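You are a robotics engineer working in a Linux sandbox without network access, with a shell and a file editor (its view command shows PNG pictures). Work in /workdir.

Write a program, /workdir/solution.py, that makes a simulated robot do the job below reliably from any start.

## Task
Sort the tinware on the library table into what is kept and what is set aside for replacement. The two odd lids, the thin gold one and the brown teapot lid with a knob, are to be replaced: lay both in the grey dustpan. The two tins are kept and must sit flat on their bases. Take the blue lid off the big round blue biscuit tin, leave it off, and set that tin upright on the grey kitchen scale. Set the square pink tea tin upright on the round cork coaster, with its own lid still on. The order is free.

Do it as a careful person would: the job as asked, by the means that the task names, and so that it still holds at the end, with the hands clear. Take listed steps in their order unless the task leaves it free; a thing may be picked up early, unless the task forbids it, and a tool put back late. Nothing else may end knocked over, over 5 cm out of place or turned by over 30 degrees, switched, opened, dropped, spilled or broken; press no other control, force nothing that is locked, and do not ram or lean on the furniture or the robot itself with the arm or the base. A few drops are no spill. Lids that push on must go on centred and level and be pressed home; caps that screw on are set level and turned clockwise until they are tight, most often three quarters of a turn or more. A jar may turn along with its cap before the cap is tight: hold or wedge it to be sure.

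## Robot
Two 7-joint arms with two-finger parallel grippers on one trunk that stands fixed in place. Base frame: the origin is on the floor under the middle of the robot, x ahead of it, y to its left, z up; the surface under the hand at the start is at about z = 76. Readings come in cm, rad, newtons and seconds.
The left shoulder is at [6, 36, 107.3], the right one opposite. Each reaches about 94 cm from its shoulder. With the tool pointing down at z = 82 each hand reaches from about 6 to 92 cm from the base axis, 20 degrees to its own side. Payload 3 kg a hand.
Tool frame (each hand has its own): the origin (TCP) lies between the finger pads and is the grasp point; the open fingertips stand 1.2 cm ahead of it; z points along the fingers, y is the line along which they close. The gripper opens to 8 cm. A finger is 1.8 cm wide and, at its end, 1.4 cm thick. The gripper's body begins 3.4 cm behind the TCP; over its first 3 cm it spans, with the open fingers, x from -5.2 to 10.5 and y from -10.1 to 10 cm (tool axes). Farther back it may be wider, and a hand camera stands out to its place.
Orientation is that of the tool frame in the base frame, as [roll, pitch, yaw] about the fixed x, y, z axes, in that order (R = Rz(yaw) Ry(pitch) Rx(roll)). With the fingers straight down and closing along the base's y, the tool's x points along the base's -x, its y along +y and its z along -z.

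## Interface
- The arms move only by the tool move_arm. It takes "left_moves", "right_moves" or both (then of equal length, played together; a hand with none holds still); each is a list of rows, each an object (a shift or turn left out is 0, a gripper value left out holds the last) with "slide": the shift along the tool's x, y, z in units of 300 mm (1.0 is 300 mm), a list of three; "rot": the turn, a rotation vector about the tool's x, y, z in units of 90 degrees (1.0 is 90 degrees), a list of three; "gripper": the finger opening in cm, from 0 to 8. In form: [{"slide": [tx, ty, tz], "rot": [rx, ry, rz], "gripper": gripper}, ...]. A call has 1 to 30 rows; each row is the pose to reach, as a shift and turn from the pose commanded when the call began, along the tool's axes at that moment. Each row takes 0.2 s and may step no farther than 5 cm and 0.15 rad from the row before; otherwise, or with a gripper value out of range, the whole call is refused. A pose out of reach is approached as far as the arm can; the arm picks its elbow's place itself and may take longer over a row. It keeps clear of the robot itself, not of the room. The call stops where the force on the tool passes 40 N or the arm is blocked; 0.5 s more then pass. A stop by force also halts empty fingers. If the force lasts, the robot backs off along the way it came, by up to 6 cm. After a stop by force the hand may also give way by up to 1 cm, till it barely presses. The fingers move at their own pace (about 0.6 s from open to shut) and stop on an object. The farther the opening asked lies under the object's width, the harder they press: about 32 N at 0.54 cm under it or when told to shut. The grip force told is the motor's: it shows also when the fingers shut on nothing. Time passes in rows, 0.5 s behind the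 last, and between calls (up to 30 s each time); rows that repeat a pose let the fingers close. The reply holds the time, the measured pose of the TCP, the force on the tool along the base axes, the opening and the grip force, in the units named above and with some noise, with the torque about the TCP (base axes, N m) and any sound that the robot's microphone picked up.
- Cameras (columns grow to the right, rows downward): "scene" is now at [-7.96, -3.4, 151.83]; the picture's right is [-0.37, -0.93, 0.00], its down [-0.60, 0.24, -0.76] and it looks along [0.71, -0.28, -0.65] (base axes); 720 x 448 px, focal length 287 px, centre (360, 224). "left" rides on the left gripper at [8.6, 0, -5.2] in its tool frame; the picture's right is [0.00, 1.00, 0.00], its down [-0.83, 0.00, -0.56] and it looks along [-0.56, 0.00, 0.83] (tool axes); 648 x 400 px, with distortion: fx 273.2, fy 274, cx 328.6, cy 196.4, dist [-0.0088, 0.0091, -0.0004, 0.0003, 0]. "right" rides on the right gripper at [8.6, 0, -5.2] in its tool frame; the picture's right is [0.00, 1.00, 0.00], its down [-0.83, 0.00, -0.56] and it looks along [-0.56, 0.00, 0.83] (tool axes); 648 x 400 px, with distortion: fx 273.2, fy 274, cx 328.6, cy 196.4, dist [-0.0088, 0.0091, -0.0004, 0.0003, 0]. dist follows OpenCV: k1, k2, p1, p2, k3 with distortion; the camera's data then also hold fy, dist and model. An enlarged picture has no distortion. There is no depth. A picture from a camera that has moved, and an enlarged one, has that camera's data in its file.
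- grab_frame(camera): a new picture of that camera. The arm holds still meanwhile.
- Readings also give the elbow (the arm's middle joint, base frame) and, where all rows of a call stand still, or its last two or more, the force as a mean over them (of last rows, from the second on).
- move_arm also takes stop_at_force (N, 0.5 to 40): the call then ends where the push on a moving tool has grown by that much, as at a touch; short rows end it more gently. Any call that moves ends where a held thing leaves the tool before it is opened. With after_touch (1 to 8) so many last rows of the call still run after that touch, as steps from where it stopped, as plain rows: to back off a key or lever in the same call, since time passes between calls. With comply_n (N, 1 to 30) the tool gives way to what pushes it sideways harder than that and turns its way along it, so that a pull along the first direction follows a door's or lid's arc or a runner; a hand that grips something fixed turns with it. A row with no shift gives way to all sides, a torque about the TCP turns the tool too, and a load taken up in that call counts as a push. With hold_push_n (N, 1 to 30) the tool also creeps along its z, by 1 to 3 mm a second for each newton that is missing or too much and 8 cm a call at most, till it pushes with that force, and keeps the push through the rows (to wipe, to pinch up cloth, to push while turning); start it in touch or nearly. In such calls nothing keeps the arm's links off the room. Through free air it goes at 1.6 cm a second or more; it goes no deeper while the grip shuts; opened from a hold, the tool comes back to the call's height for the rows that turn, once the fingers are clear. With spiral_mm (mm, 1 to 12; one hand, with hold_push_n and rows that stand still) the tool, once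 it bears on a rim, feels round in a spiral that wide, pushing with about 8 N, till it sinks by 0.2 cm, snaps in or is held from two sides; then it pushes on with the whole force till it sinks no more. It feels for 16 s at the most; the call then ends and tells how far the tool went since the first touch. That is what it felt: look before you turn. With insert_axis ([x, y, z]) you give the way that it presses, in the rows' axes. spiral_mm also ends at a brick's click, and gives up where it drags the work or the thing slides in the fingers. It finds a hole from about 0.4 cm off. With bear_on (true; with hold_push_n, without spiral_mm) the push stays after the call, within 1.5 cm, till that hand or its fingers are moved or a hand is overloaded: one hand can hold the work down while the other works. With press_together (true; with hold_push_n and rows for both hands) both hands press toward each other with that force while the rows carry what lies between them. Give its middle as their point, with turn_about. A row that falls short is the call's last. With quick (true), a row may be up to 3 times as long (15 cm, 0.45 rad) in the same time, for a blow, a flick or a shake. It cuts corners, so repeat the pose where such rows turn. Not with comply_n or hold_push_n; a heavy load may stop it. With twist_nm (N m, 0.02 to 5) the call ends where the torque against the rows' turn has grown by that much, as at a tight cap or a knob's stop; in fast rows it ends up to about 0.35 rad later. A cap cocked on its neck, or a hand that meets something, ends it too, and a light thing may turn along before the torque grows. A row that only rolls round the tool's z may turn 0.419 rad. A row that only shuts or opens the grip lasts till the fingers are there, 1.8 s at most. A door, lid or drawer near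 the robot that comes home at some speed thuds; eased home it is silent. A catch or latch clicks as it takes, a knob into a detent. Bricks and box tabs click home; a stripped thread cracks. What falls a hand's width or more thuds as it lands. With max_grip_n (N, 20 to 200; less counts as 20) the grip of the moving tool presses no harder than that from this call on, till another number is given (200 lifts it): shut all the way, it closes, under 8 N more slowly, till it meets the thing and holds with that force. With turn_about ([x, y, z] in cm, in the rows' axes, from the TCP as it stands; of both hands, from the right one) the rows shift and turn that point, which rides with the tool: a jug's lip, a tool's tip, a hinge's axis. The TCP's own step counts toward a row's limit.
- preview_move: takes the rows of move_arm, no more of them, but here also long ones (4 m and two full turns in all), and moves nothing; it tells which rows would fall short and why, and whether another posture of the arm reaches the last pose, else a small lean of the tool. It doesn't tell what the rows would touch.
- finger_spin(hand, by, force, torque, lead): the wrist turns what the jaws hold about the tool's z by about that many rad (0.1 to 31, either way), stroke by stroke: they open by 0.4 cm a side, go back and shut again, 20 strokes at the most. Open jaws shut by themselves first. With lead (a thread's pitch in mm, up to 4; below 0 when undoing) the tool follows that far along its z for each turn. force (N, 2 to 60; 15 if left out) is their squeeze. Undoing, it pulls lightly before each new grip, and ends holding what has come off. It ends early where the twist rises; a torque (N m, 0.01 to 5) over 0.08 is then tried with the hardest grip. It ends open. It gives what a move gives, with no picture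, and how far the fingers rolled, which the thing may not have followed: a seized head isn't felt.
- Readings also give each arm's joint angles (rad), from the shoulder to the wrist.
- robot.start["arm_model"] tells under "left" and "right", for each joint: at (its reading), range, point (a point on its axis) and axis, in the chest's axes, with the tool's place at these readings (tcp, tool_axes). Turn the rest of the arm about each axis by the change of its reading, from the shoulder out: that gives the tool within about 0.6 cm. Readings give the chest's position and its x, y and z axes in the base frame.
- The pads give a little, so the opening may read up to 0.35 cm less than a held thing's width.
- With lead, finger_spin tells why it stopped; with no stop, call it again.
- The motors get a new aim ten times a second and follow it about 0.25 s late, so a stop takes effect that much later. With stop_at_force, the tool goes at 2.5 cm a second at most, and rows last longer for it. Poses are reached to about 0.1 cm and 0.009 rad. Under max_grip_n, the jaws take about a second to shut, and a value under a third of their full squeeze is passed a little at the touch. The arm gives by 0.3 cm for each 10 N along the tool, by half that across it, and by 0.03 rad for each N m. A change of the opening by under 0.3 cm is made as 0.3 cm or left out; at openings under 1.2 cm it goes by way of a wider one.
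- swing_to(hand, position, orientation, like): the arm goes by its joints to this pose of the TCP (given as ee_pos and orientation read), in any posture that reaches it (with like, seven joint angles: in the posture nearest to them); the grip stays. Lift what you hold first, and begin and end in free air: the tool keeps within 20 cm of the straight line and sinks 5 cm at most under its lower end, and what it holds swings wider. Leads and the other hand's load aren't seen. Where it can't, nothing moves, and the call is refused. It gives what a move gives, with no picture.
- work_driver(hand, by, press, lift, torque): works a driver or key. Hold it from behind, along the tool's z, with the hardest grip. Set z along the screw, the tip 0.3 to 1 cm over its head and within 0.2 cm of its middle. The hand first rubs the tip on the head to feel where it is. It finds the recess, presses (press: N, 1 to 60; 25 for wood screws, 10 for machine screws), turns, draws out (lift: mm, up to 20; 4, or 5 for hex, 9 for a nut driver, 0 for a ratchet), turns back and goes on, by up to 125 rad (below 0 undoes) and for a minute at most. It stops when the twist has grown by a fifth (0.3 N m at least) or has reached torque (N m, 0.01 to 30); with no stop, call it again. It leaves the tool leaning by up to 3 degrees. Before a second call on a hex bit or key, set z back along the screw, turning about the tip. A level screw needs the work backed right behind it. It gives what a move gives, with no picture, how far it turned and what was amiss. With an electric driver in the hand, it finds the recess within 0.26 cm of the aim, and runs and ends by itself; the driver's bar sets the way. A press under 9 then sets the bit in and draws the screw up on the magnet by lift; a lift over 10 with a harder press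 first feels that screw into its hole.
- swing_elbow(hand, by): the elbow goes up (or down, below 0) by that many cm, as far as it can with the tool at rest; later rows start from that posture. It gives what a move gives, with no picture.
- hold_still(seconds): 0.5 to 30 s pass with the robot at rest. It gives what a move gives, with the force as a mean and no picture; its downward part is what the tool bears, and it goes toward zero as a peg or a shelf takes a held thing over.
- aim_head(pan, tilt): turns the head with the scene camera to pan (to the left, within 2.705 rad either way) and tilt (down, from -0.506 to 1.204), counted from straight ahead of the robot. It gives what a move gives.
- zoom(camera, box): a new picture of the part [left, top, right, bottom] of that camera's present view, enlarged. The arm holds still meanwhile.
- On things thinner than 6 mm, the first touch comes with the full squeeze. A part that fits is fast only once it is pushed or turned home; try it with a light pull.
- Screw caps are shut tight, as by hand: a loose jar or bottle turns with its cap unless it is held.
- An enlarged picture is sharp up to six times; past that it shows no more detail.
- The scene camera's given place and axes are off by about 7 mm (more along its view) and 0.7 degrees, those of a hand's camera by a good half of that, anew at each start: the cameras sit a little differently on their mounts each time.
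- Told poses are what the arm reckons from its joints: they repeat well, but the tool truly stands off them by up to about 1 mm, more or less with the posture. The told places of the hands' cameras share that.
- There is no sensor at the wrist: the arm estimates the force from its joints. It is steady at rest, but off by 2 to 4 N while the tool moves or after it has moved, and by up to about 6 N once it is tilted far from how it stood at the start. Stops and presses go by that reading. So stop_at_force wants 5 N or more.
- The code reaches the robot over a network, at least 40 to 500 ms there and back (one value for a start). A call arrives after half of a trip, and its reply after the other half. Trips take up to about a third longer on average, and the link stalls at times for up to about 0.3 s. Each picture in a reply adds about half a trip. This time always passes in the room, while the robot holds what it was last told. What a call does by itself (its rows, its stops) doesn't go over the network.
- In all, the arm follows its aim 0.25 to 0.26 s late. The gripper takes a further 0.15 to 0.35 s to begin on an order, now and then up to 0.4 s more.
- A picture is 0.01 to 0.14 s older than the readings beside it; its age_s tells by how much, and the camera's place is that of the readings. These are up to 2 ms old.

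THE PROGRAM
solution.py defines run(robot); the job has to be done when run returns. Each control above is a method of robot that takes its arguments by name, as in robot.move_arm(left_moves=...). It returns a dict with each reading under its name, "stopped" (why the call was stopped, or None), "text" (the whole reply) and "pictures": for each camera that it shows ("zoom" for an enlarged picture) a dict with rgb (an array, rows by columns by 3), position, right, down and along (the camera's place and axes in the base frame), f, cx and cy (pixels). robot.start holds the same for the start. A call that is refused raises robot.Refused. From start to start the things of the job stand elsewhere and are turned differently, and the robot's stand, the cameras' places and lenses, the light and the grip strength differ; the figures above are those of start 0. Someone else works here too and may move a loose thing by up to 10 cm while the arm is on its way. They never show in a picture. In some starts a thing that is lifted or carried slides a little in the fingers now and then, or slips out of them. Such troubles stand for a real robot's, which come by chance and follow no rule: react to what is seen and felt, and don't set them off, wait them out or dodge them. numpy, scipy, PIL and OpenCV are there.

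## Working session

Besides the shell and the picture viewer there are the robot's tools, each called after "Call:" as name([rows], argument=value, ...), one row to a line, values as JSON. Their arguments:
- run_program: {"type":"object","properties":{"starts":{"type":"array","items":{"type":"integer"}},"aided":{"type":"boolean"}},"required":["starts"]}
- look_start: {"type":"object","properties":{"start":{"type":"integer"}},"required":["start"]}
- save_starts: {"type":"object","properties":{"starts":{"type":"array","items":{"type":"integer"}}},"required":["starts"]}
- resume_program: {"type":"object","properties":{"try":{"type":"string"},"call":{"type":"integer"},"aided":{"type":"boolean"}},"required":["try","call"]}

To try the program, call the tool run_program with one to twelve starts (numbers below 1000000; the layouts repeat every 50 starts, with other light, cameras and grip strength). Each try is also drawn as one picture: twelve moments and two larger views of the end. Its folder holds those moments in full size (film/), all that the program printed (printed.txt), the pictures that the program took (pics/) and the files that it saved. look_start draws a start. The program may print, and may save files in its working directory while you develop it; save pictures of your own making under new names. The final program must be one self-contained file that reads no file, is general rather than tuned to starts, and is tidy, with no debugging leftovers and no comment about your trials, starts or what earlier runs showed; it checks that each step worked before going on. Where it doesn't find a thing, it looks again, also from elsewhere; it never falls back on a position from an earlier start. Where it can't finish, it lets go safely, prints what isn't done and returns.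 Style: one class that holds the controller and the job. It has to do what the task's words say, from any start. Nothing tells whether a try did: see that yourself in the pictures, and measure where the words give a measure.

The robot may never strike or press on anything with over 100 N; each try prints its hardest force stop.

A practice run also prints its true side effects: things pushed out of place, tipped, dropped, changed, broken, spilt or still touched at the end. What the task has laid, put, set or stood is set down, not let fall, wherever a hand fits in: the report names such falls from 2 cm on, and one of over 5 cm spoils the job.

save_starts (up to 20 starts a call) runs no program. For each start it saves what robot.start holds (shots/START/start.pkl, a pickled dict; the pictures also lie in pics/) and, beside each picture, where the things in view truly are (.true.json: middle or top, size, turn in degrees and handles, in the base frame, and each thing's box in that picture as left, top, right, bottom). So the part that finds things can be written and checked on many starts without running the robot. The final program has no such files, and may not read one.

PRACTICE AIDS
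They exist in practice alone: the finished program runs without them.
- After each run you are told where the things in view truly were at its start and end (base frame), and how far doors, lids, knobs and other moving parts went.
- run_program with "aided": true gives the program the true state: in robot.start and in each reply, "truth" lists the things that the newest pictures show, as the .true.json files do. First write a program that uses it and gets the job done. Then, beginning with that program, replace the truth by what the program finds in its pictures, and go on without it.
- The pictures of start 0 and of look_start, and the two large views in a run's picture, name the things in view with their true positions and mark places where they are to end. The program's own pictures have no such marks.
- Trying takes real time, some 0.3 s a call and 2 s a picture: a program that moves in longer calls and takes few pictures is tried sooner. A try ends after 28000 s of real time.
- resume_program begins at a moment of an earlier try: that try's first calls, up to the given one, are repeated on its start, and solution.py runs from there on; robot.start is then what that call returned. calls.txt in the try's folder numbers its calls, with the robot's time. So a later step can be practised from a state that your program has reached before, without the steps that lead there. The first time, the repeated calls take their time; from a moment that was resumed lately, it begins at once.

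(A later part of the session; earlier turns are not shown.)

```bash
cd /workdir && cat dev/mk.sh && wc -l dev/main.py && diff dev/main.py dev/main_033.py | head -200; ls
```

```text
cd /workdir && cat dev/main.py dev/tail.py | sed "s/^_INJECT=.*/_INJECT=[$1]/" > solution.py && python3 -m py_compile solution.py && echo built
1001 dev/main.py
21,24d20
< # Places on each base, the best first: the lids lie side by side, and the tin keeps off the tare button.
< PLACES = {PAN: [(along, side * across, 0.35) for along, across in ((0.5, 5), (3.5, 6.5), (3.5, 4.3), (3.5, 3.2))
<                 for side in (1, -1)],
<           SCALE: [(0.3, 0.5, 1.8), (-1.0, 1.7, 1.8)], COASTER: [(0, 0, 0.6)]}
256c252
<         """A cost that grows towards the arm's limits, and steeply beyond them or next to the other arm."""
---
>         """A cost that grows towards the limits of the arm, and steeply beyond them."""
258d253
<         gap = np.linalg.norm(pose[:2] - 20.7 * self.tool_axes(pose)[:2, 2] - [12, -40 * HANDS[hand]])
260c255
<                 + 0.3 * twist + 100 * max(0, twist - 1.9) + 10 * max(0, 20.3 - gap))
---
>                 + 0.3 * twist + 100 * max(0, twist - 1.9))
510c505
<         xy = xy[(xy[:, 0] > 18) & (xy[:, 0] < (102 if name in (TIN, SCALE) else 90)) & (np.abs(xy[:, 1]) < 62)]
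---
>         xy = xy[(xy[:, 0] > 18) & (xy[:, 0] < 102) & (np.abs(xy[:, 1]) < 62)]
528,532c523
<             fitted = self.polish(name, views, pose, step, free=leaning)
<             height = self.rest_height(name, fitted[:2])
<             if not leaning and abs(height - fitted[2]) > 0.1:
<                 fitted = self.polish(name, views, np.r_[fitted[:2], height, fitted[3:]], step)
<             likeliest.append(fitted)
---
>             likeliest.append(self.polish(name, views, pose, step, free=leaning))
565c556
<             found = self.find(name, views, spot, 24 if spot is last else 38)
---
>             self.find(name, views, spot, 24 if spot is last else 38)
568,569c559,560
<                 found |= self.find(name, views, spot, 15, leaning=True)
<             if found:
---
>                 self.find(name, views, spot, 15, leaning=True)
>             if name not in self.missing:
668a660,662
>         # The tin keeps clear of the tare button, and the lids lie side by side.
>         places = {TEA: [(0, 0, 0.6)], TIN: [(0.3, 0.5, 1.8), (-1.0, 1.7, 1.8)]}.get(
>             name, [(0.5, 5, 0.35), (0.5, -5, 0.35), (3.5, 6.5, 0.35), (3.5, -6.5, 0.35)])
670c664
<         goals = [base[:3] + self.turned(place, base[3]) for place in PLACES[JOB[name]]]
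---
>         goals = [base[:3] + self.turned(place, base[3]) for place in places]
721,722c715
<         plans = self.plans(name)
<         column = {key: np.array([plan[key] for plan in plans]) for key in ("hand", "start", "end", "cost")}
---
>         failed = list(self.tried[name])
724,734c717,726
<         def likeness(old):
<             turns = sum(np.abs(column[yaw] - old[yaw]) < 0.4 for yaw in ("start", "end"))
<             return (column["hand"] == old["hand"]) * (1 + 2 * turns)
< 
<         costs = column["cost"] + sum(map(likeness, self.tried[name]))
<         for _ in range(30):
<             best = costs.argmin()
<             if self.feasible(name, plans[best]):
<                 return plans[best]
<             costs += likeness(plans[best])
<             costs[best] = np.inf
---
>         def likeness(plan, old):
>             turns = sum(abs(plan[yaw] - old[yaw]) < 0.4 for yaw in ("start", "end"))
>             return (plan["hand"] == old["hand"]) * (1 + 2 * turns)
> 
>         plans = self.plans(name)
>         for _ in range(12):
>             plan = min(plans, key=lambda plan: plan["cost"] + sum(likeness(plan, old) for old in failed))
>             if self.feasible(name, plan):
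>                 return plan
>             failed.append(plan)
816c808
<         return -1.25 < self.touch(hand, entry[2], 1.4) < 0.8 and self.move(hand, self.aim[hand] + 0.12 * UP)
---
>         return abs(self.touch(hand, entry[2], 0.9)) < 0.8 and self.move(hand, self.aim[hand] + 0.12 * UP)
__pycache__
dev
pics
runs
shots
solution.py
start0
```

```bash
cd /workdir && sed -n 1,520p dev/main.py
```

```text
"""Sort the tinware: the odd lids into the dustpan, the tins onto the scale and the coaster.

Lengths are in cm and angles in rad.  A hand's pose is (x, y, z, yaw, tilt, roll), with the fingers
straight down at tilt and roll 0.  A thing's pose is (x, y, z of its foot, yaw, lean about x, lean about y).
"""
import itertools

import cv2
import numpy as np
from scipy import ndimage
from scipy.optimize import least_squares
from scipy.spatial.transform import Rotation

POT, GOLD, COVER = "teapot lid", "gold lid", "blue lid"
TIN, TEA = "biscuit tin", "tea tin"
PAN, SCALE, COASTER = "dustpan", "scale", "coaster"
LIDS = (POT, GOLD, COVER)

# What is moved, in the order of work, and what it is put on.
JOB = {GOLD: PAN, POT: PAN, COVER: None, TIN: SCALE, TEA: COASTER}
# Places on each base, the best first: the lids lie side by side, and the tin keeps off the tare button.
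PLACES = {PAN: [(along, side * across, 0.35) for along, across in ((0.5, 5), (3.5, 6.5), (3.5, 4.3), (3.5, 3.2))
                for side in (1, -1)],
          SCALE: [(0.3, 0.5, 1.8), (-1.0, 1.7, 1.8)], COASTER: [(0, 0, 0.6)]}
TRIES = 8

TABLE = 76.0
CRUISE = 102.0
HANDS = {"left": 1, "right": -1}
CAMERAS = ("scene", "left", "right")
UP = np.eye(6)[2]
GRID = np.stack(np.meshgrid(np.arange(10.0, 111), np.arange(-75.0, 76), indexing="ij"), -1)

# A tone is (greyness, pinkness, brightness) in log colour, counted from the table's wood.
TONE_AXES = np.float32([[-0.65, 0.76, 0], [-0.11, -1.41, 1], [0.76, 0.65, 0]])
COLOURS = {
    "wood": ((-0.4, -0.1, -3.0), (0.45, 0.1, 0.5)),
    "brown": ((-0.3, -0.08, -1.3), (0.4, 0.1, 0.0)),
    "gold": ((-0.1, -0.5, -1.0), (0.55, -0.08, 1.5)),
    "blue": ((0.95, -0.1, -2.0), (1.8, 0.4, 1.0)),
    "pink": ((0.1, 0.35, -1.5), (0.9, 0.9, 1.5)),
    "cork": ((0.08, -0.14, 0.2), (0.45, -0.01, 1.2)),
    "grey": ((0.58, -0.08, -0.05), (0.9, 0.09, 0.9)),
    "black": ((0.45, -0.12, -3.0), (1.1, 0.15, -0.05)),
}

# The level outlines of each thing: half length, half width, corner radius, middle, colour within.
OUTLINES = {
    TEA: [(3.75, 3.75, 1.5, (0, 0, 11.5), "pink"), (3.67, 3.67, 1.45, (0, 0, 0.1), None)],
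    TIN: [(9.7, 9.7, 9.7, (0, 0, 8.37), None), (9.76, 9.76, 9.76, (0, 0, 0.15), None)],
    COVER: [(10, 10, 10, (0, 0, 1.35), "blue"), (1, 1, 1, (0, 0, 3.0), None)],
    PAN: [(7.75, 12.1, 0.1, (0.9, 0, 0.3), "grey"), (2.15, 12.1, 0.1, (11, 0, 0.25), "black"),
          (6.5, 1.1, 1.1, (-14.3, 0, 5.1), "grey"), (10.8, 12.3, 0.1, (2.55, 0, 0.1), None)],
    SCALE: [(10.9, 8.45, 1.8, (-1.8, 0, 1.75), "grey"), (1.2, 3, 0.1, (-10.3, 0, 1.8), None),
            (0.9, 0.9, 0.9, (-10.3, -5.5, 1.9), None)],
    GOLD: [(4.35, 4.35, 4.35, (0, 0, 0.85), "gold")],
    POT: [(4.3, 4.3, 4.3, (0, 0, 0.9), "brown")],
    COASTER: [(5, 5, 5, (0, 0, 0.55), "cork")],
}
# Radius and height of the things that count as round obstacles.
SIZES = {POT: (4.3, 4.0), GOLD: (4.4, 1.2), COVER: (10.1, 1.8), TIN: (9.8, 8.5), TEA: (5.2, 11.6),
         COASTER: (5.0, 0.6)}
# The turn after which a thing that is not round looks the same again.
PERIODS = {TEA: np.pi / 2, PAN: 2 * np.pi, SCALE: 2 * np.pi}
# What a thing can rest on: the base, the half size of its top and the height that it gives.
BASES = {POT: [(PAN, 11, 0.35), (COASTER, 4, 0.6)],
         GOLD: [(PAN, 11, 0.35), (COASTER, 4, 0.6), (TEA, 3.5, 11.55), (COVER, 9, 1.45)],
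         COVER: [(TIN, 9, 7.9), (TIN, 1.5, 7.1)], TIN: [(SCALE, 8, 1.8)], TEA: [(COASTER, 4, 0.6)]}
HIDDEN_BY = {POT: (TEA, TIN), COVER: (GOLD, TEA), TIN: (TEA,), PAN: (GOLD, POT, TEA),
             SCALE: (TIN, TEA, PAN), COASTER: (TEA, TIN)}
# The scores at which a thing counts as found anew, and as still in its place; brown on wood is faint.
FOUND = {**dict.fromkeys(OUTLINES, 0.5), SCALE: 0.6, POT: 0.45}
STAYED = {**dict.fromkeys(OUTLINES, 0.3), POT: 0.25}

# Each grasp: how far the fingers are from the thing's middle and above its foot; the opening on the
# way in; the widths that tell of a good hold; how far the thing can slide down in it; and how high
# it is carried over whatever lies under it.
GRASPS = {
    GOLD: dict(radius=4.35, depth=1.4, opening=2.4, widths=(-0.1, 0.7), slack=0.8, clearance=1.2),
    POT: dict(radius=0, depth=3.6, opening=5.0, widths=(1.4, 2.3), slack=0, clearance=1.2),
    COVER: dict(radius=0, depth=3.2, opening=5.0, widths=(1.5, 2.4), slack=0, clearance=2.2),
    TIN: dict(radius=9.47, depth=6.2, opening=3.2, widths=(0.12, 1.2), slack=3.5, clearance=3.8),
    TEA: dict(radius=0, depth=8.7, opening=8.0, widths=(6.9, 7.7), slack=2.0, clearance=0.9),
}
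# The small lids can sag or tilt in the fingers unfelt, so they pass over other things this much higher.
BERTHS = {GOLD: 0.7, POT: 1.5}
# The tea tin's lid is wider than the jaws open, so they slide in under it from this far aside.
SLIDE = 6.4
# Points on the underside of the gripper's body and of its camera, in the tool frame.
GRIPPER_BODY = ([(x, y, -3.4) for x in range(-4, 5, 2) for y in range(-10, 11, 2)]
                + [(-5.4, y, -4.0) for y in range(-10, 11, 2)]
                + [(x, y, -3.4) for x in (6.5, 8.5, 10.5) for y in (-2, 0, 2)])


class TinwareSorter:
    """The controller of the arms and cameras, and the job that is done with them."""

    def __init__(self, robot):
        self.robot = robot
        self.reading = robot.start
        self.aim = {hand: np.zeros(6) for hand in HANDS}
        self.aim = {hand: self.sensed(hand) for hand in HANDS}
        self.mounts = {camera: np.zeros(6) for camera in CAMERAS}
        self.wood = {}
        self.overview = None
        self.at = {}
        self.missing = set()
        self.set_down = set()
        self.tried = {name: [] for name in JOB}
        self.clutter = np.full(GRID.shape[:2], TABLE)
        self.void = np.zeros(GRID.shape[:2], bool)
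        self.random = np.random.default_rng(0)

    # ------------------------------------------------------------------ geometry

    @staticmethod
    def way(angle):
        return np.stack([np.cos(angle), np.sin(angle)], -1)

    @staticmethod
    def wrap(angle, period=2 * np.pi):
        return (angle + period / 2) % period - period / 2

    @staticmethod
    def hand_pose(x, y, z, yaw=0.0, tilt=0.0):
        return np.array([x, y, z, yaw, tilt, 0.0])

    @staticmethod
    def tool_axes(pose):
        return Rotation.from_euler("ZYX", pose[3:]).as_matrix() * [-1, 1, -1]

    @staticmethod
    def thing_axes(pose):
        lean = Rotation.from_rotvec(pose[..., [4, 5, 5]] * [1, 1, 0])
        return (lean * Rotation.from_rotvec(pose[..., 3:4] * [0, 0, 1])).as_matrix()

    @staticmethod
    def turned(vectors, yaw):
        cos, sin = np.cos(yaw), np.sin(yaw)
        return vectors @ np.array([[cos, sin, 0], [-sin, cos, 0], [0, 0, 1]])

    def local(self, name, xy):
        """Places on the table, along and across the named thing from its middle."""
        pose = self.at[name]
        return (xy - pose[:2]) @ self.way(pose[3]), (xy - pose[:2]) @ self.way(pose[3] + np.pi / 2)

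    def apart(self, one, other):
        if one not in self.at or other not in self.at:
            return np.inf
        return np.linalg.norm(self.at[one][:2] - self.at[other][:2])

    def leans(self, name):
        """Whether the thing is a lid that is propped up too steeply to be carried as it lies."""
        return name in LIDS and np.hypot(*self.at[name][4:]) > 0.3

    def downhill(self, name):
        """The level way down the thing's slope, as long as its lean."""
        return self.at[name][[5, 4]] * [1, -1]

    def rest_height(self, name, xy):
        height = np.full(xy.shape[:-1], TABLE)
        for base, half, rise in BASES.get(name, ()):
            if base in self.at:
                on = np.abs(self.local(base, xy)).max(0) < half
                height = np.where(on, self.at[base][2] + rise, height)
        return height

    def ring(self, outline, density=1):
        """Evenly spread points of an outline, about its middle, and their outward normals."""
        length, width, corner = outline[:3]
        out = self.way(np.arange(0.5, 129) * np.pi / 64)
        line = np.sign(out) * [length - corner, width - corner] + corner * out
        run = np.r_[0, np.cumsum(np.linalg.norm(np.diff(line, axis=0), axis=1))]
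        marks = np.linspace(0, run[-1], 4 * density * int(1.7 * run[-1] ** 0.5), endpoint=False) + 0.3
        before, after = (np.c_[np.interp(at, run, line[:, 0]), np.interp(at, run, line[:, 1]), 0 * at]
                         for at in (marks - 0.05, marks + 0.05))
        return (before + after) / 2, np.cross(after - before, [0, 0, 10])

    def solid(self, name, margin):
        """Points whose hull holds the named thing."""
        rings = [(self.ring(outline), outline[3]) for outline in OUTLINES[name]]
        top = np.vstack([points + margin * out + middle for (points, out), middle in rings])
        if name == PAN:
            top = np.vstack([top[top[:, 0] > -8]] + [[x, y * (12.3 + margin), 5.5]
                                                     for x in (-8 - margin, -3) for y in (-1, 1)])
        points = np.vstack([top + [0, 0, margin], top * [1, 1, 0]])
        return self.at[name][:3] + points @ self.thing_axes(self.at[name]).T

    # ------------------------------------------------------------------ arms

    def sensed(self, hand):
        axes = Rotation.from_euler("xyz", self.reading[hand + "_orientation"]).as_matrix()
        angles, aimed = Rotation.from_matrix(axes * [-1, 1, -1]).as_euler("ZYX"), self.aim[hand][3:]
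        return np.r_[self.reading[hand + "_ee_pos"], aimed + self.wrap(angles - aimed)]

    def order(self, control, **arguments):
        """Give the arms an order and keep its readings; tell whether it was taken."""
        try:
            self.reading = control(**arguments)
        except self.robot.Refused:
            return False
        return True

    def row(self, hand, pose):
        axes = self.tool_axes(self.aim[hand])
        turn = Rotation.from_matrix(axes.T @ self.tool_axes(pose)).as_rotvec()
        return {"slide": ((pose[:3] - self.aim[hand][:3]) @ axes / 30).tolist(),
                "rot": (turn / (np.pi / 2)).tolist()}

    def move(self, hand, *path, pace=4.0, sink=4.0, guard=None):
        """Go straight from pose to pose, `pace` cm a row; tell whether the last was reached."""
        steps = [self.aim[hand]]
        for pose in path:
            leg = pose - steps[-1]
            rows = max(np.linalg.norm(leg[:3]) / pace, -leg[2] / sink, np.linalg.norm(leg[3:]) / 0.13)
            steps.extend(np.linspace(steps[-1], pose, int(rows) + 2)[1:])
        limit = {"stop_at_force": guard} if guard else {}
        for first in range(1, len(steps), 30):
            part = steps[first:first + 30]
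            rows = [self.row(hand, pose) for pose in part]
            if not self.order(self.robot.move_arm, **{hand + "_moves": rows}, **limit):
                return False
            self.aim[hand] = part[-1].copy()
            miss = self.sensed(hand) - part[-1]
            if self.reading["stopped"] or np.linalg.norm(miss[:3]) > 0.6 or np.abs(miss[3:]).max() > 0.04:
                self.aim[hand] += miss
                return False
            self.aim[hand] += 0.1 * miss
        return True

    def touch(self, hand, height, spread):
        """Feel down for something expected near `height`; tell how far above that it was met."""
        def down_to(z):
            return np.r_[self.aim[hand][:2], min(z, self.aim[hand][2]), self.aim[hand][3:]]

        if self.move(hand, down_to(height + spread), pace=0.3, guard=6):
            self.move(hand, down_to(height - spread), pace=0.1, guard=5)
        if self.aim[hand][2] > height + spread / 2:
            self.move(hand, down_to(height - spread), pace=0.1, guard=6)
        return self.aim[hand][2] - height

    def grip(self, hand, opening):
        self.order(self.robot.move_arm, **{hand + "_moves": [{"gripper": opening}] * 2})
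        if self.reading["stopped"]:
            self.aim[hand] = self.sensed(hand)

    def stretch(self, hand, pose):
        """How far the wrist is from the shoulder, and how far the hand is twisted on the arm."""
        fingers = self.tool_axes(pose)[:, 2]
        flange = pose[:3] - [6, 36 * HANDS[hand], 107.3] - 20.7 * fingers
        out = flange - fingers * (flange @ fingers)
        return (np.linalg.norm(flange - 8.8 * out / np.linalg.norm(out)),
                abs(pose[3] - np.arctan2(flange[1], flange[0])))

    def strain(self, hand, pose):
        """A cost that grows towards the arm's limits, and steeply beyond them or next to the other arm."""
        reach, twist = self.stretch(hand, pose)
        gap = np.linalg.norm(pose[:2] - 20.7 * self.tool_axes(pose)[:2, 2] - [12, -40 * HANDS[hand]])
        return (0.3 * max(0, reach - 65, 28 - reach) + 30 * max(0, reach - 70.8, 23.5 - reach)
                + 0.3 * twist + 100 * max(0, twist - 1.9) + 10 * max(0, 20.3 - gap))

    def within_reach(self, hand, pose):
        """The pose, shifted towards the shoulder or away from it till the arm has room."""
        pose = pose.copy()
        out = pose[:2] - [6, 36 * HANDS[hand]]
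        for _ in range(80):
            reach = self.stretch(hand, pose)[0]
            if 24 < reach < 70.3:
                break
            pose[:2] += (0.25 if reach < 40 else -0.25) * out / np.linalg.norm(out)
        return pose

    def travel(self, hand, pose):
        """Go to a pose in free air by way of a height that clears everything on the table."""
        here = self.aim[hand]
        corners = [here, here + max(0, CRUISE - here[2]) * UP, pose + max(0, CRUISE - pose[2]) * UP, pose]
        path = [self.within_reach(hand, step) for start, end in zip(corners, corners[1:])
                for step in np.linspace(start, end, int(np.linalg.norm(end - start) / 7.5) + 2)[1:]]
        return self.move(hand, *path, sink=3.0)

    def park(self, hand):
        """Put the hand aside, out of the head's view and of the other arm's way, and unwind the arm."""
        pose = self.hand_pose(38, 62 * HANDS[hand], 110, 0.3 * HANDS[hand])
        there = np.linalg.norm(self.aim[hand] - pose) < 1 or self.travel(hand, pose)
        if not there:
            ahead = self.aim[hand] + self.hand_pose(6, 0, max(2, 94 - self.aim[hand][2]))
            there = self.move(hand, self.within_reach(hand, ahead), pace=1, guard=10) and self.travel(hand, pose)
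        easy = self.robot.start[hand + "_joint angles"]
        if not there or np.abs(np.subtract(self.reading[hand + "_joint angles"], easy))[:3].max() > 1.1:
            self.order(self.robot.swing_elbow, hand=hand, by=25)
            orientation = Rotation.from_matrix(self.tool_axes(pose)).as_euler("xyz").tolist()
            if self.order(self.robot.swing_to, hand=hand, position=pose[:3].tolist(), orientation=orientation,
                          like=list(easy)):
                self.aim[hand] = pose
            self.aim[hand] = self.sensed(hand)

    # ------------------------------------------------------------------ cameras

    def develop(self, camera, shot):
        """Make a view of a picture: its lens, its place, its tones and the pixels that count."""
        lens = np.array([[shot["f"], 0, shot["cx"] - 0.5], [0, shot.get("fy", shot["f"]), shot["cy"] - 0.5],
                         [0, 0, 1]])
        rgb = np.asarray(shot["rgb"], np.float32)
        if shot.get("dist") is not None:
            rgb = cv2.undistort(rgb, lens, np.array(shot["dist"], float))
        clear = np.pad(np.ones(np.subtract(rgb.shape[:2], 6), np.uint8), 3)
        view = {"camera": camera, "lens": lens, "clear": clear, "edges": {},
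                "eye": np.array(shot["position"], float),
                "axes": np.array([shot["right"], shot["down"], shot["along"]], float)}
        if camera in HANDS:
            pose, half = self.sensed(camera), self.reading[camera + "_width"] / 2
            for side in (-1, 1):
                finger = [(x, side * (half + y), z) for x in (-1.2, 1.2)
                          for y, z in ((-0.25, 1.5), (1.7, 1.5), (-0.25, -1.2), (1, -3.4), (4, -3.4))]
                self.paint(view, clear, pose[:3] + finger @ self.tool_axes(pose).T, 0)
        colour = np.log(rgb + 4)
        if camera not in self.wood:
            table, seen = self.sample(view, colour, self.raised(GRID[20:75, 35:125], TABLE))
            self.wood[camera] = np.median(table[seen & (table[..., 0] - table[..., 2] > 0.5)], 0)
        view["tone"] = cv2.GaussianBlur((colour - self.wood[camera]) @ TONE_AXES, (0, 0), 1.0)
        return view

    def hand_view(self, hand):
        return self.develop(hand, self.robot.grab_frame(camera=hand)["pictures"][hand])

    def head_views(self):
        """Two enlarged views that cover the left and the right part of the table."""
        views = []
        for side in (1, -1):
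            corners = [(x, side * y, z) for x, z in ((18, TABLE), (102, TABLE + 12)) for y in (-10, 62)]
            pixels = np.clip(self.project(self.overview, np.array(corners, float)), 0,
                             self.overview["clear"].shape[::-1])
            box = [int(edge) for edge in (*pixels.min(0), *pixels.max(0))]
            views.append(self.develop("scene", self.robot.zoom(camera="scene", box=box)["pictures"]["zoom"]))
        return views

    @staticmethod
    def raised(xy, height):
        return np.concatenate([xy, np.full_like(xy[..., :1], height)], -1)

    def placed(self, view):
        """The camera's true place and axes: the told ones, corrected for its mount."""
        mount = self.mounts[view["camera"]]
        turn = cv2.Rodrigues(np.radians(mount[3:]))[0]
        return view["eye"] + mount[:3] @ view["axes"], turn @ view["axes"]

    def project(self, view, points):
        eye, axes = self.placed(view)
        rays = (points - eye) @ (view["lens"] @ axes).T
        return np.clip(rays[..., :2] / np.maximum(rays[..., 2:], 1e-3), -9999, 9999).astype(np.float32)

    def sample(self, view, image, points):
        """The image's values at a two-dimensional array of points, and whether each is in sight."""
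        pixels = self.project(view, points)
        return (cv2.remap(image, pixels, None, cv2.INTER_LINEAR),
                cv2.remap(view["clear"], pixels, None, cv2.INTER_NEAREST) > 0)

    def paint(self, view, image, points, value):
        eye, axes = self.placed(view)
        points = points[(points - eye) @ axes[2] > 1]
        if len(points) > 2:
            cv2.fillConvexPoly(image, cv2.convexHull(self.project(view, points).astype(np.int32)), value)

    def calibrate(self):
        """Find how the cameras sit on their mounts, from the wood's grain seen from many sides."""
        self.robot.aim_head(pan=0.0, tilt=0.82)
        views = []
        for hand in HANDS:
            self.park(hand)
        for hand, side in HANDS.items():
            for height, yaw, tilt in ((112, 0.0, 0.3), (104, -1.2, 0.0), (104, 1.2, 0.0)):
                self.travel(hand, self.hand_pose(48, 6 * side, height, yaw - 0.6 * side, tilt))
                views.append(self.hand_view(hand))
            self.park(hand)
        self.overview = self.develop("scene", self.robot.grab_frame(camera="scene")["pictures"]["scene"])
        views += self.head_views()
        for _ in range(2):
            self.fit_mounts(self.grain_matches(views))

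    def grain_matches(self, views):
        """For each pair of views, the rays of both towards the same patches of grain."""
        half, wide = 18, 48
        ground = self.raised(np.stack(np.meshgrid(np.arange(20, 95, 0.15), np.arange(-50, 50, 0.15),
                                                  indexing="ij"), -1), TABLE)
        maps = []
        for view in views:
            tone, seen = self.sample(view, view["tone"], ground)
            seen &= cv2.inRange(tone, *COLOURS["wood"]) > 0
            grain = tone[..., 2] - cv2.GaussianBlur(tone[..., 2], (0, 0), 5)
            grain /= np.sqrt(cv2.GaussianBlur(grain * grain, (0, 0), 10) + 1e-4)
            maps.append((view, grain * seen, cv2.blur(np.float32(seen), (2 * half, 2 * half)) > 0.97))
        matches = []
        for (one, grain, bare), (other, other_grain, other_bare) in itertools.combinations(maps, 2):
            found = []
            for i, j in np.argwhere((bare & other_bare)[wide:-wide:24, wide:-wide:24]) * 24 + wide:
                likeness = cv2.matchTemplate(other_grain[i - wide:i + wide, j - wide:j + wide],
                                             grain[i - half:i + half, j - half:j + half], cv2.TM_CCOEFF_NORMED)
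                _, best, _, (dj, di) = cv2.minMaxLoc(likeness)
                if best > 0.6:
                    found.append((ground[i, j], ground[i + di + half - wide, j + dj + half - wide]))
            if found:
                matches.append([(view, (points - self.placed(view)[0]) @ self.placed(view)[1].T)
                                for view, points in zip((one, other), np.swapaxes(found, 0, 1))])
        return matches

    def fit_mounts(self, matches):
        def landing(view, rays):
            eye, axes = self.placed(view)
            rays = rays @ axes
            return eye[:2] + rays[:, :2] * (TABLE - eye[2]) / rays[:, 2:]

        def gaps(mounts):
            self.mounts = dict(zip(CAMERAS, mounts.reshape(3, 6)))
            return np.concatenate([0.2 * mounts] + [(landing(*one) - landing(*other)).ravel()
                                                    for one, other in matches])

        mounts = np.concatenate([self.mounts[camera] for camera in CAMERAS])
        for loss, scale in (("soft_l1", 0.3), ("cauchy", 0.1)):
            mounts = least_squares(gaps, mounts, loss=loss, f_scale=scale, max_nfev=15).x
        self.mounts = dict(zip(CAMERAS, mounts.reshape(3, 6)))

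    # ------------------------------------------------------------------ finding things

    def prepared(self, name, view):
        """The view with the thing's colours marked and with what may hide it left out."""
        clear = view["clear"].copy()
        for other in HIDDEN_BY.get(name, ()):
            if other in self.at and other not in self.missing:
                self.paint(view, clear, self.solid(other, 0.4), 0)
        marks = {colour: cv2.inRange(view["tone"], *COLOURS[colour]) / np.float32(255)
                 for *_, colour in OUTLINES[name] if colour}
        return dict(view, clear=clear, **marks)

    @staticmethod
    def edges(view, blur):
        """The direction, as a doubled angle, and the strength of the edges round each pixel."""
        level = int(np.clip(2 * np.log2(blur), 0, 6))
        if level not in view["edges"]:
            blur = 2 ** (level / 2)
            tone = view["tone"] * np.float32([1.5, 1.5, 1])
            gx, gy = cv2.Sobel(tone, -1, 1, 0, scale=1 / 8), cv2.Sobel(tone, -1, 0, 1, scale=1 / 8)
            energy = np.dstack([part.sum(-1) for part in (gx * gx - gy * gy, 2 * gx * gy, gx * gx + gy * gy)])
            energy = blur * cv2.GaussianBlur(energy, (0, 0), blur)
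            view["edges"][level] = energy / (np.sqrt(energy[..., 2:]) + 1e-6)
        return view["edges"][level]

    def match(self, name, views, poses, slack, faint=0.012, doubt=1.0):
        """For each pose: how well edges follow the outlines, and how well the colours agree.

        Edges weaker than `faint` count less, and `doubt` is the weight of the parts out of sight.
        """
        axes = self.thing_axes(poses).transpose(0, 2, 1)
        fit = count = agree = probes = 0
        for outline in OUTLINES[name]:
            points, out = self.ring(outline, 3 if views[0]["camera"] in HANDS else 1)
            middle = poses[:, None, :3] + [outline[3]] @ axes
            points, out, along = middle + points @ axes, out @ axes, np.cross([0, 0, 0.05], out) @ axes
            edge = sights = due = 0
            for view in views:
                back = self.placed(view)[0] - points
                facing = ((back * out).sum(-1) > 0.03 * back[..., 2]) | (outline[3][2] > 0.22)
                # An outline that leans away from the camera shrinks to a line and tells little.
                worth = np.clip((back[:, :1] * axes[:, 2:]).sum(-1) / back[:, :1, 2] / 0.3 - 1, 0, 1)
                blur = slack * view["lens"][0, 0] / np.linalg.norm(back.mean((0, 1)))
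                field, seen = self.sample(view, self.edges(view, blur), points)
                u, v = np.moveaxis(self.project(view, points + along) - self.project(view, points), -1, 0)
                aligned = (field[..., 0] * (v * v - u * u) - field[..., 1] * 2 * u * v) / (u * u + v * v + 1e-9)
                edge += worth * (seen & facing) * aligned / (field[..., 2] + faint)
                sights += worth * (seen & facing)
                due |= facing
                for share in (0.5, 0.88) if outline[4] else ():
                    marks, seen = self.sample(view, view[outline[4]], middle + share * (points[:, ::2] - middle))
                    agree += (worth * seen * marks).sum(1)
                    probes += (worth * seen).sum(1)
            weights = due * np.where(sights, 1, doubt)
            fit += (weights * np.where(sights, edge / np.maximum(sights, 1), 0.15)).sum(1)
            count += weights.sum(1)
        return fit / count, np.minimum((agree + 2.1) / (probes + 3) / 0.7, 1)

    def score(self, name, views, poses, slack=0.15, doubt=1.0):
        edges, colours = self.match(name, views, np.atleast_2d(poses), slack, doubt=doubt)
        return edges * colours

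    def shows(self, name, view, pose):
        """Whether a close view bears out the thing's pose, as far as it can be seen from there."""
        sight = np.linspace(self.placed(view)[0], pose[:3] + OUTLINES[name][0][3], 30)
        hidden = (sight[:, 2] < self.under(self.widened(self.relief(name), 1), sight) - 0.3).any()
        edges, colours = map(np.mean, self.match(name, [view], pose[None], 0.15, doubt=0.1))
        # From very near, the top fills the picture and has no edges; a glare may bleach its colour.
        filled = np.linalg.norm(sight[-1] - sight[0]) < 4 and colours > 0.9
        return edges * max(colours, 0.5) > STAYED[name] or filled or hidden

    def polish(self, name, views, pose, step, free=False):
        """Lay the outlines onto the edges near a pose; if `free`, in height and lean as well."""
        size = OUTLINES[name][0][1]
        spread = 0.7 * np.array([1, 1, free, (name in PERIODS) / size, free / size, free / size])
        while step > 0.03:
            poses = pose + step * spread * self.random.standard_normal((200, 6))
            fit = self.match(name, views, poses, 0.4 * step, 0.012 if step > 0.25 else 0.08)[0]
            pose = poses[np.argsort(-fit)[:12]].mean(0)
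            step *= 0.8
        return pose

    def scan(self, name, views, middle, span, leaning):
        """The likeliest poses of a thing that lies, or leans, within `span` of a place on the table."""
        length, width, _, centre, colour = OUTLINES[name][0]
        step = 1.6 if name in (PAN, SCALE) else 1.2 if leaning else 1.0 if name in (TIN, COVER) else 0.7
        line = np.arange(-span, span + step / 2, step)
        xy = np.stack(np.meshgrid(line, line), -1).reshape(-1, 2) + middle
        xy = xy[(xy[:, 0] > 18) & (xy[:, 0] < (102 if name in (TIN, SCALE) else 90)) & (np.abs(xy[:, 1]) < 62)]
        poses = np.c_[xy, self.rest_height(name, xy), np.zeros((len(xy), 3))]
        if name in PERIODS:
            probes = self.raised(0.7 * min(length, width) * self.way(np.arange(12) * np.pi / 6), centre[2])
            share = np.max([np.prod(self.sample(view, view[colour], poses[:, None, :3] + probes), 0).mean(1)
                            for view in views], 0)
            turns = np.outer(np.arange(0, PERIODS[name], np.pi / 18), np.eye(6)[3])
            poses = (poses[np.argsort(-share)[:500], None] + turns).reshape(-1, 6)
        elif leaning:
            leans = [(0, 0, width * np.sin(lean), 0, *lean * self.way(turn)) for lean in (0.3, 0.6, 0.9, 1.2)
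                     for turn in np.linspace(0, 2 * np.pi, int(6 + 12 * lean), endpoint=False)]
```

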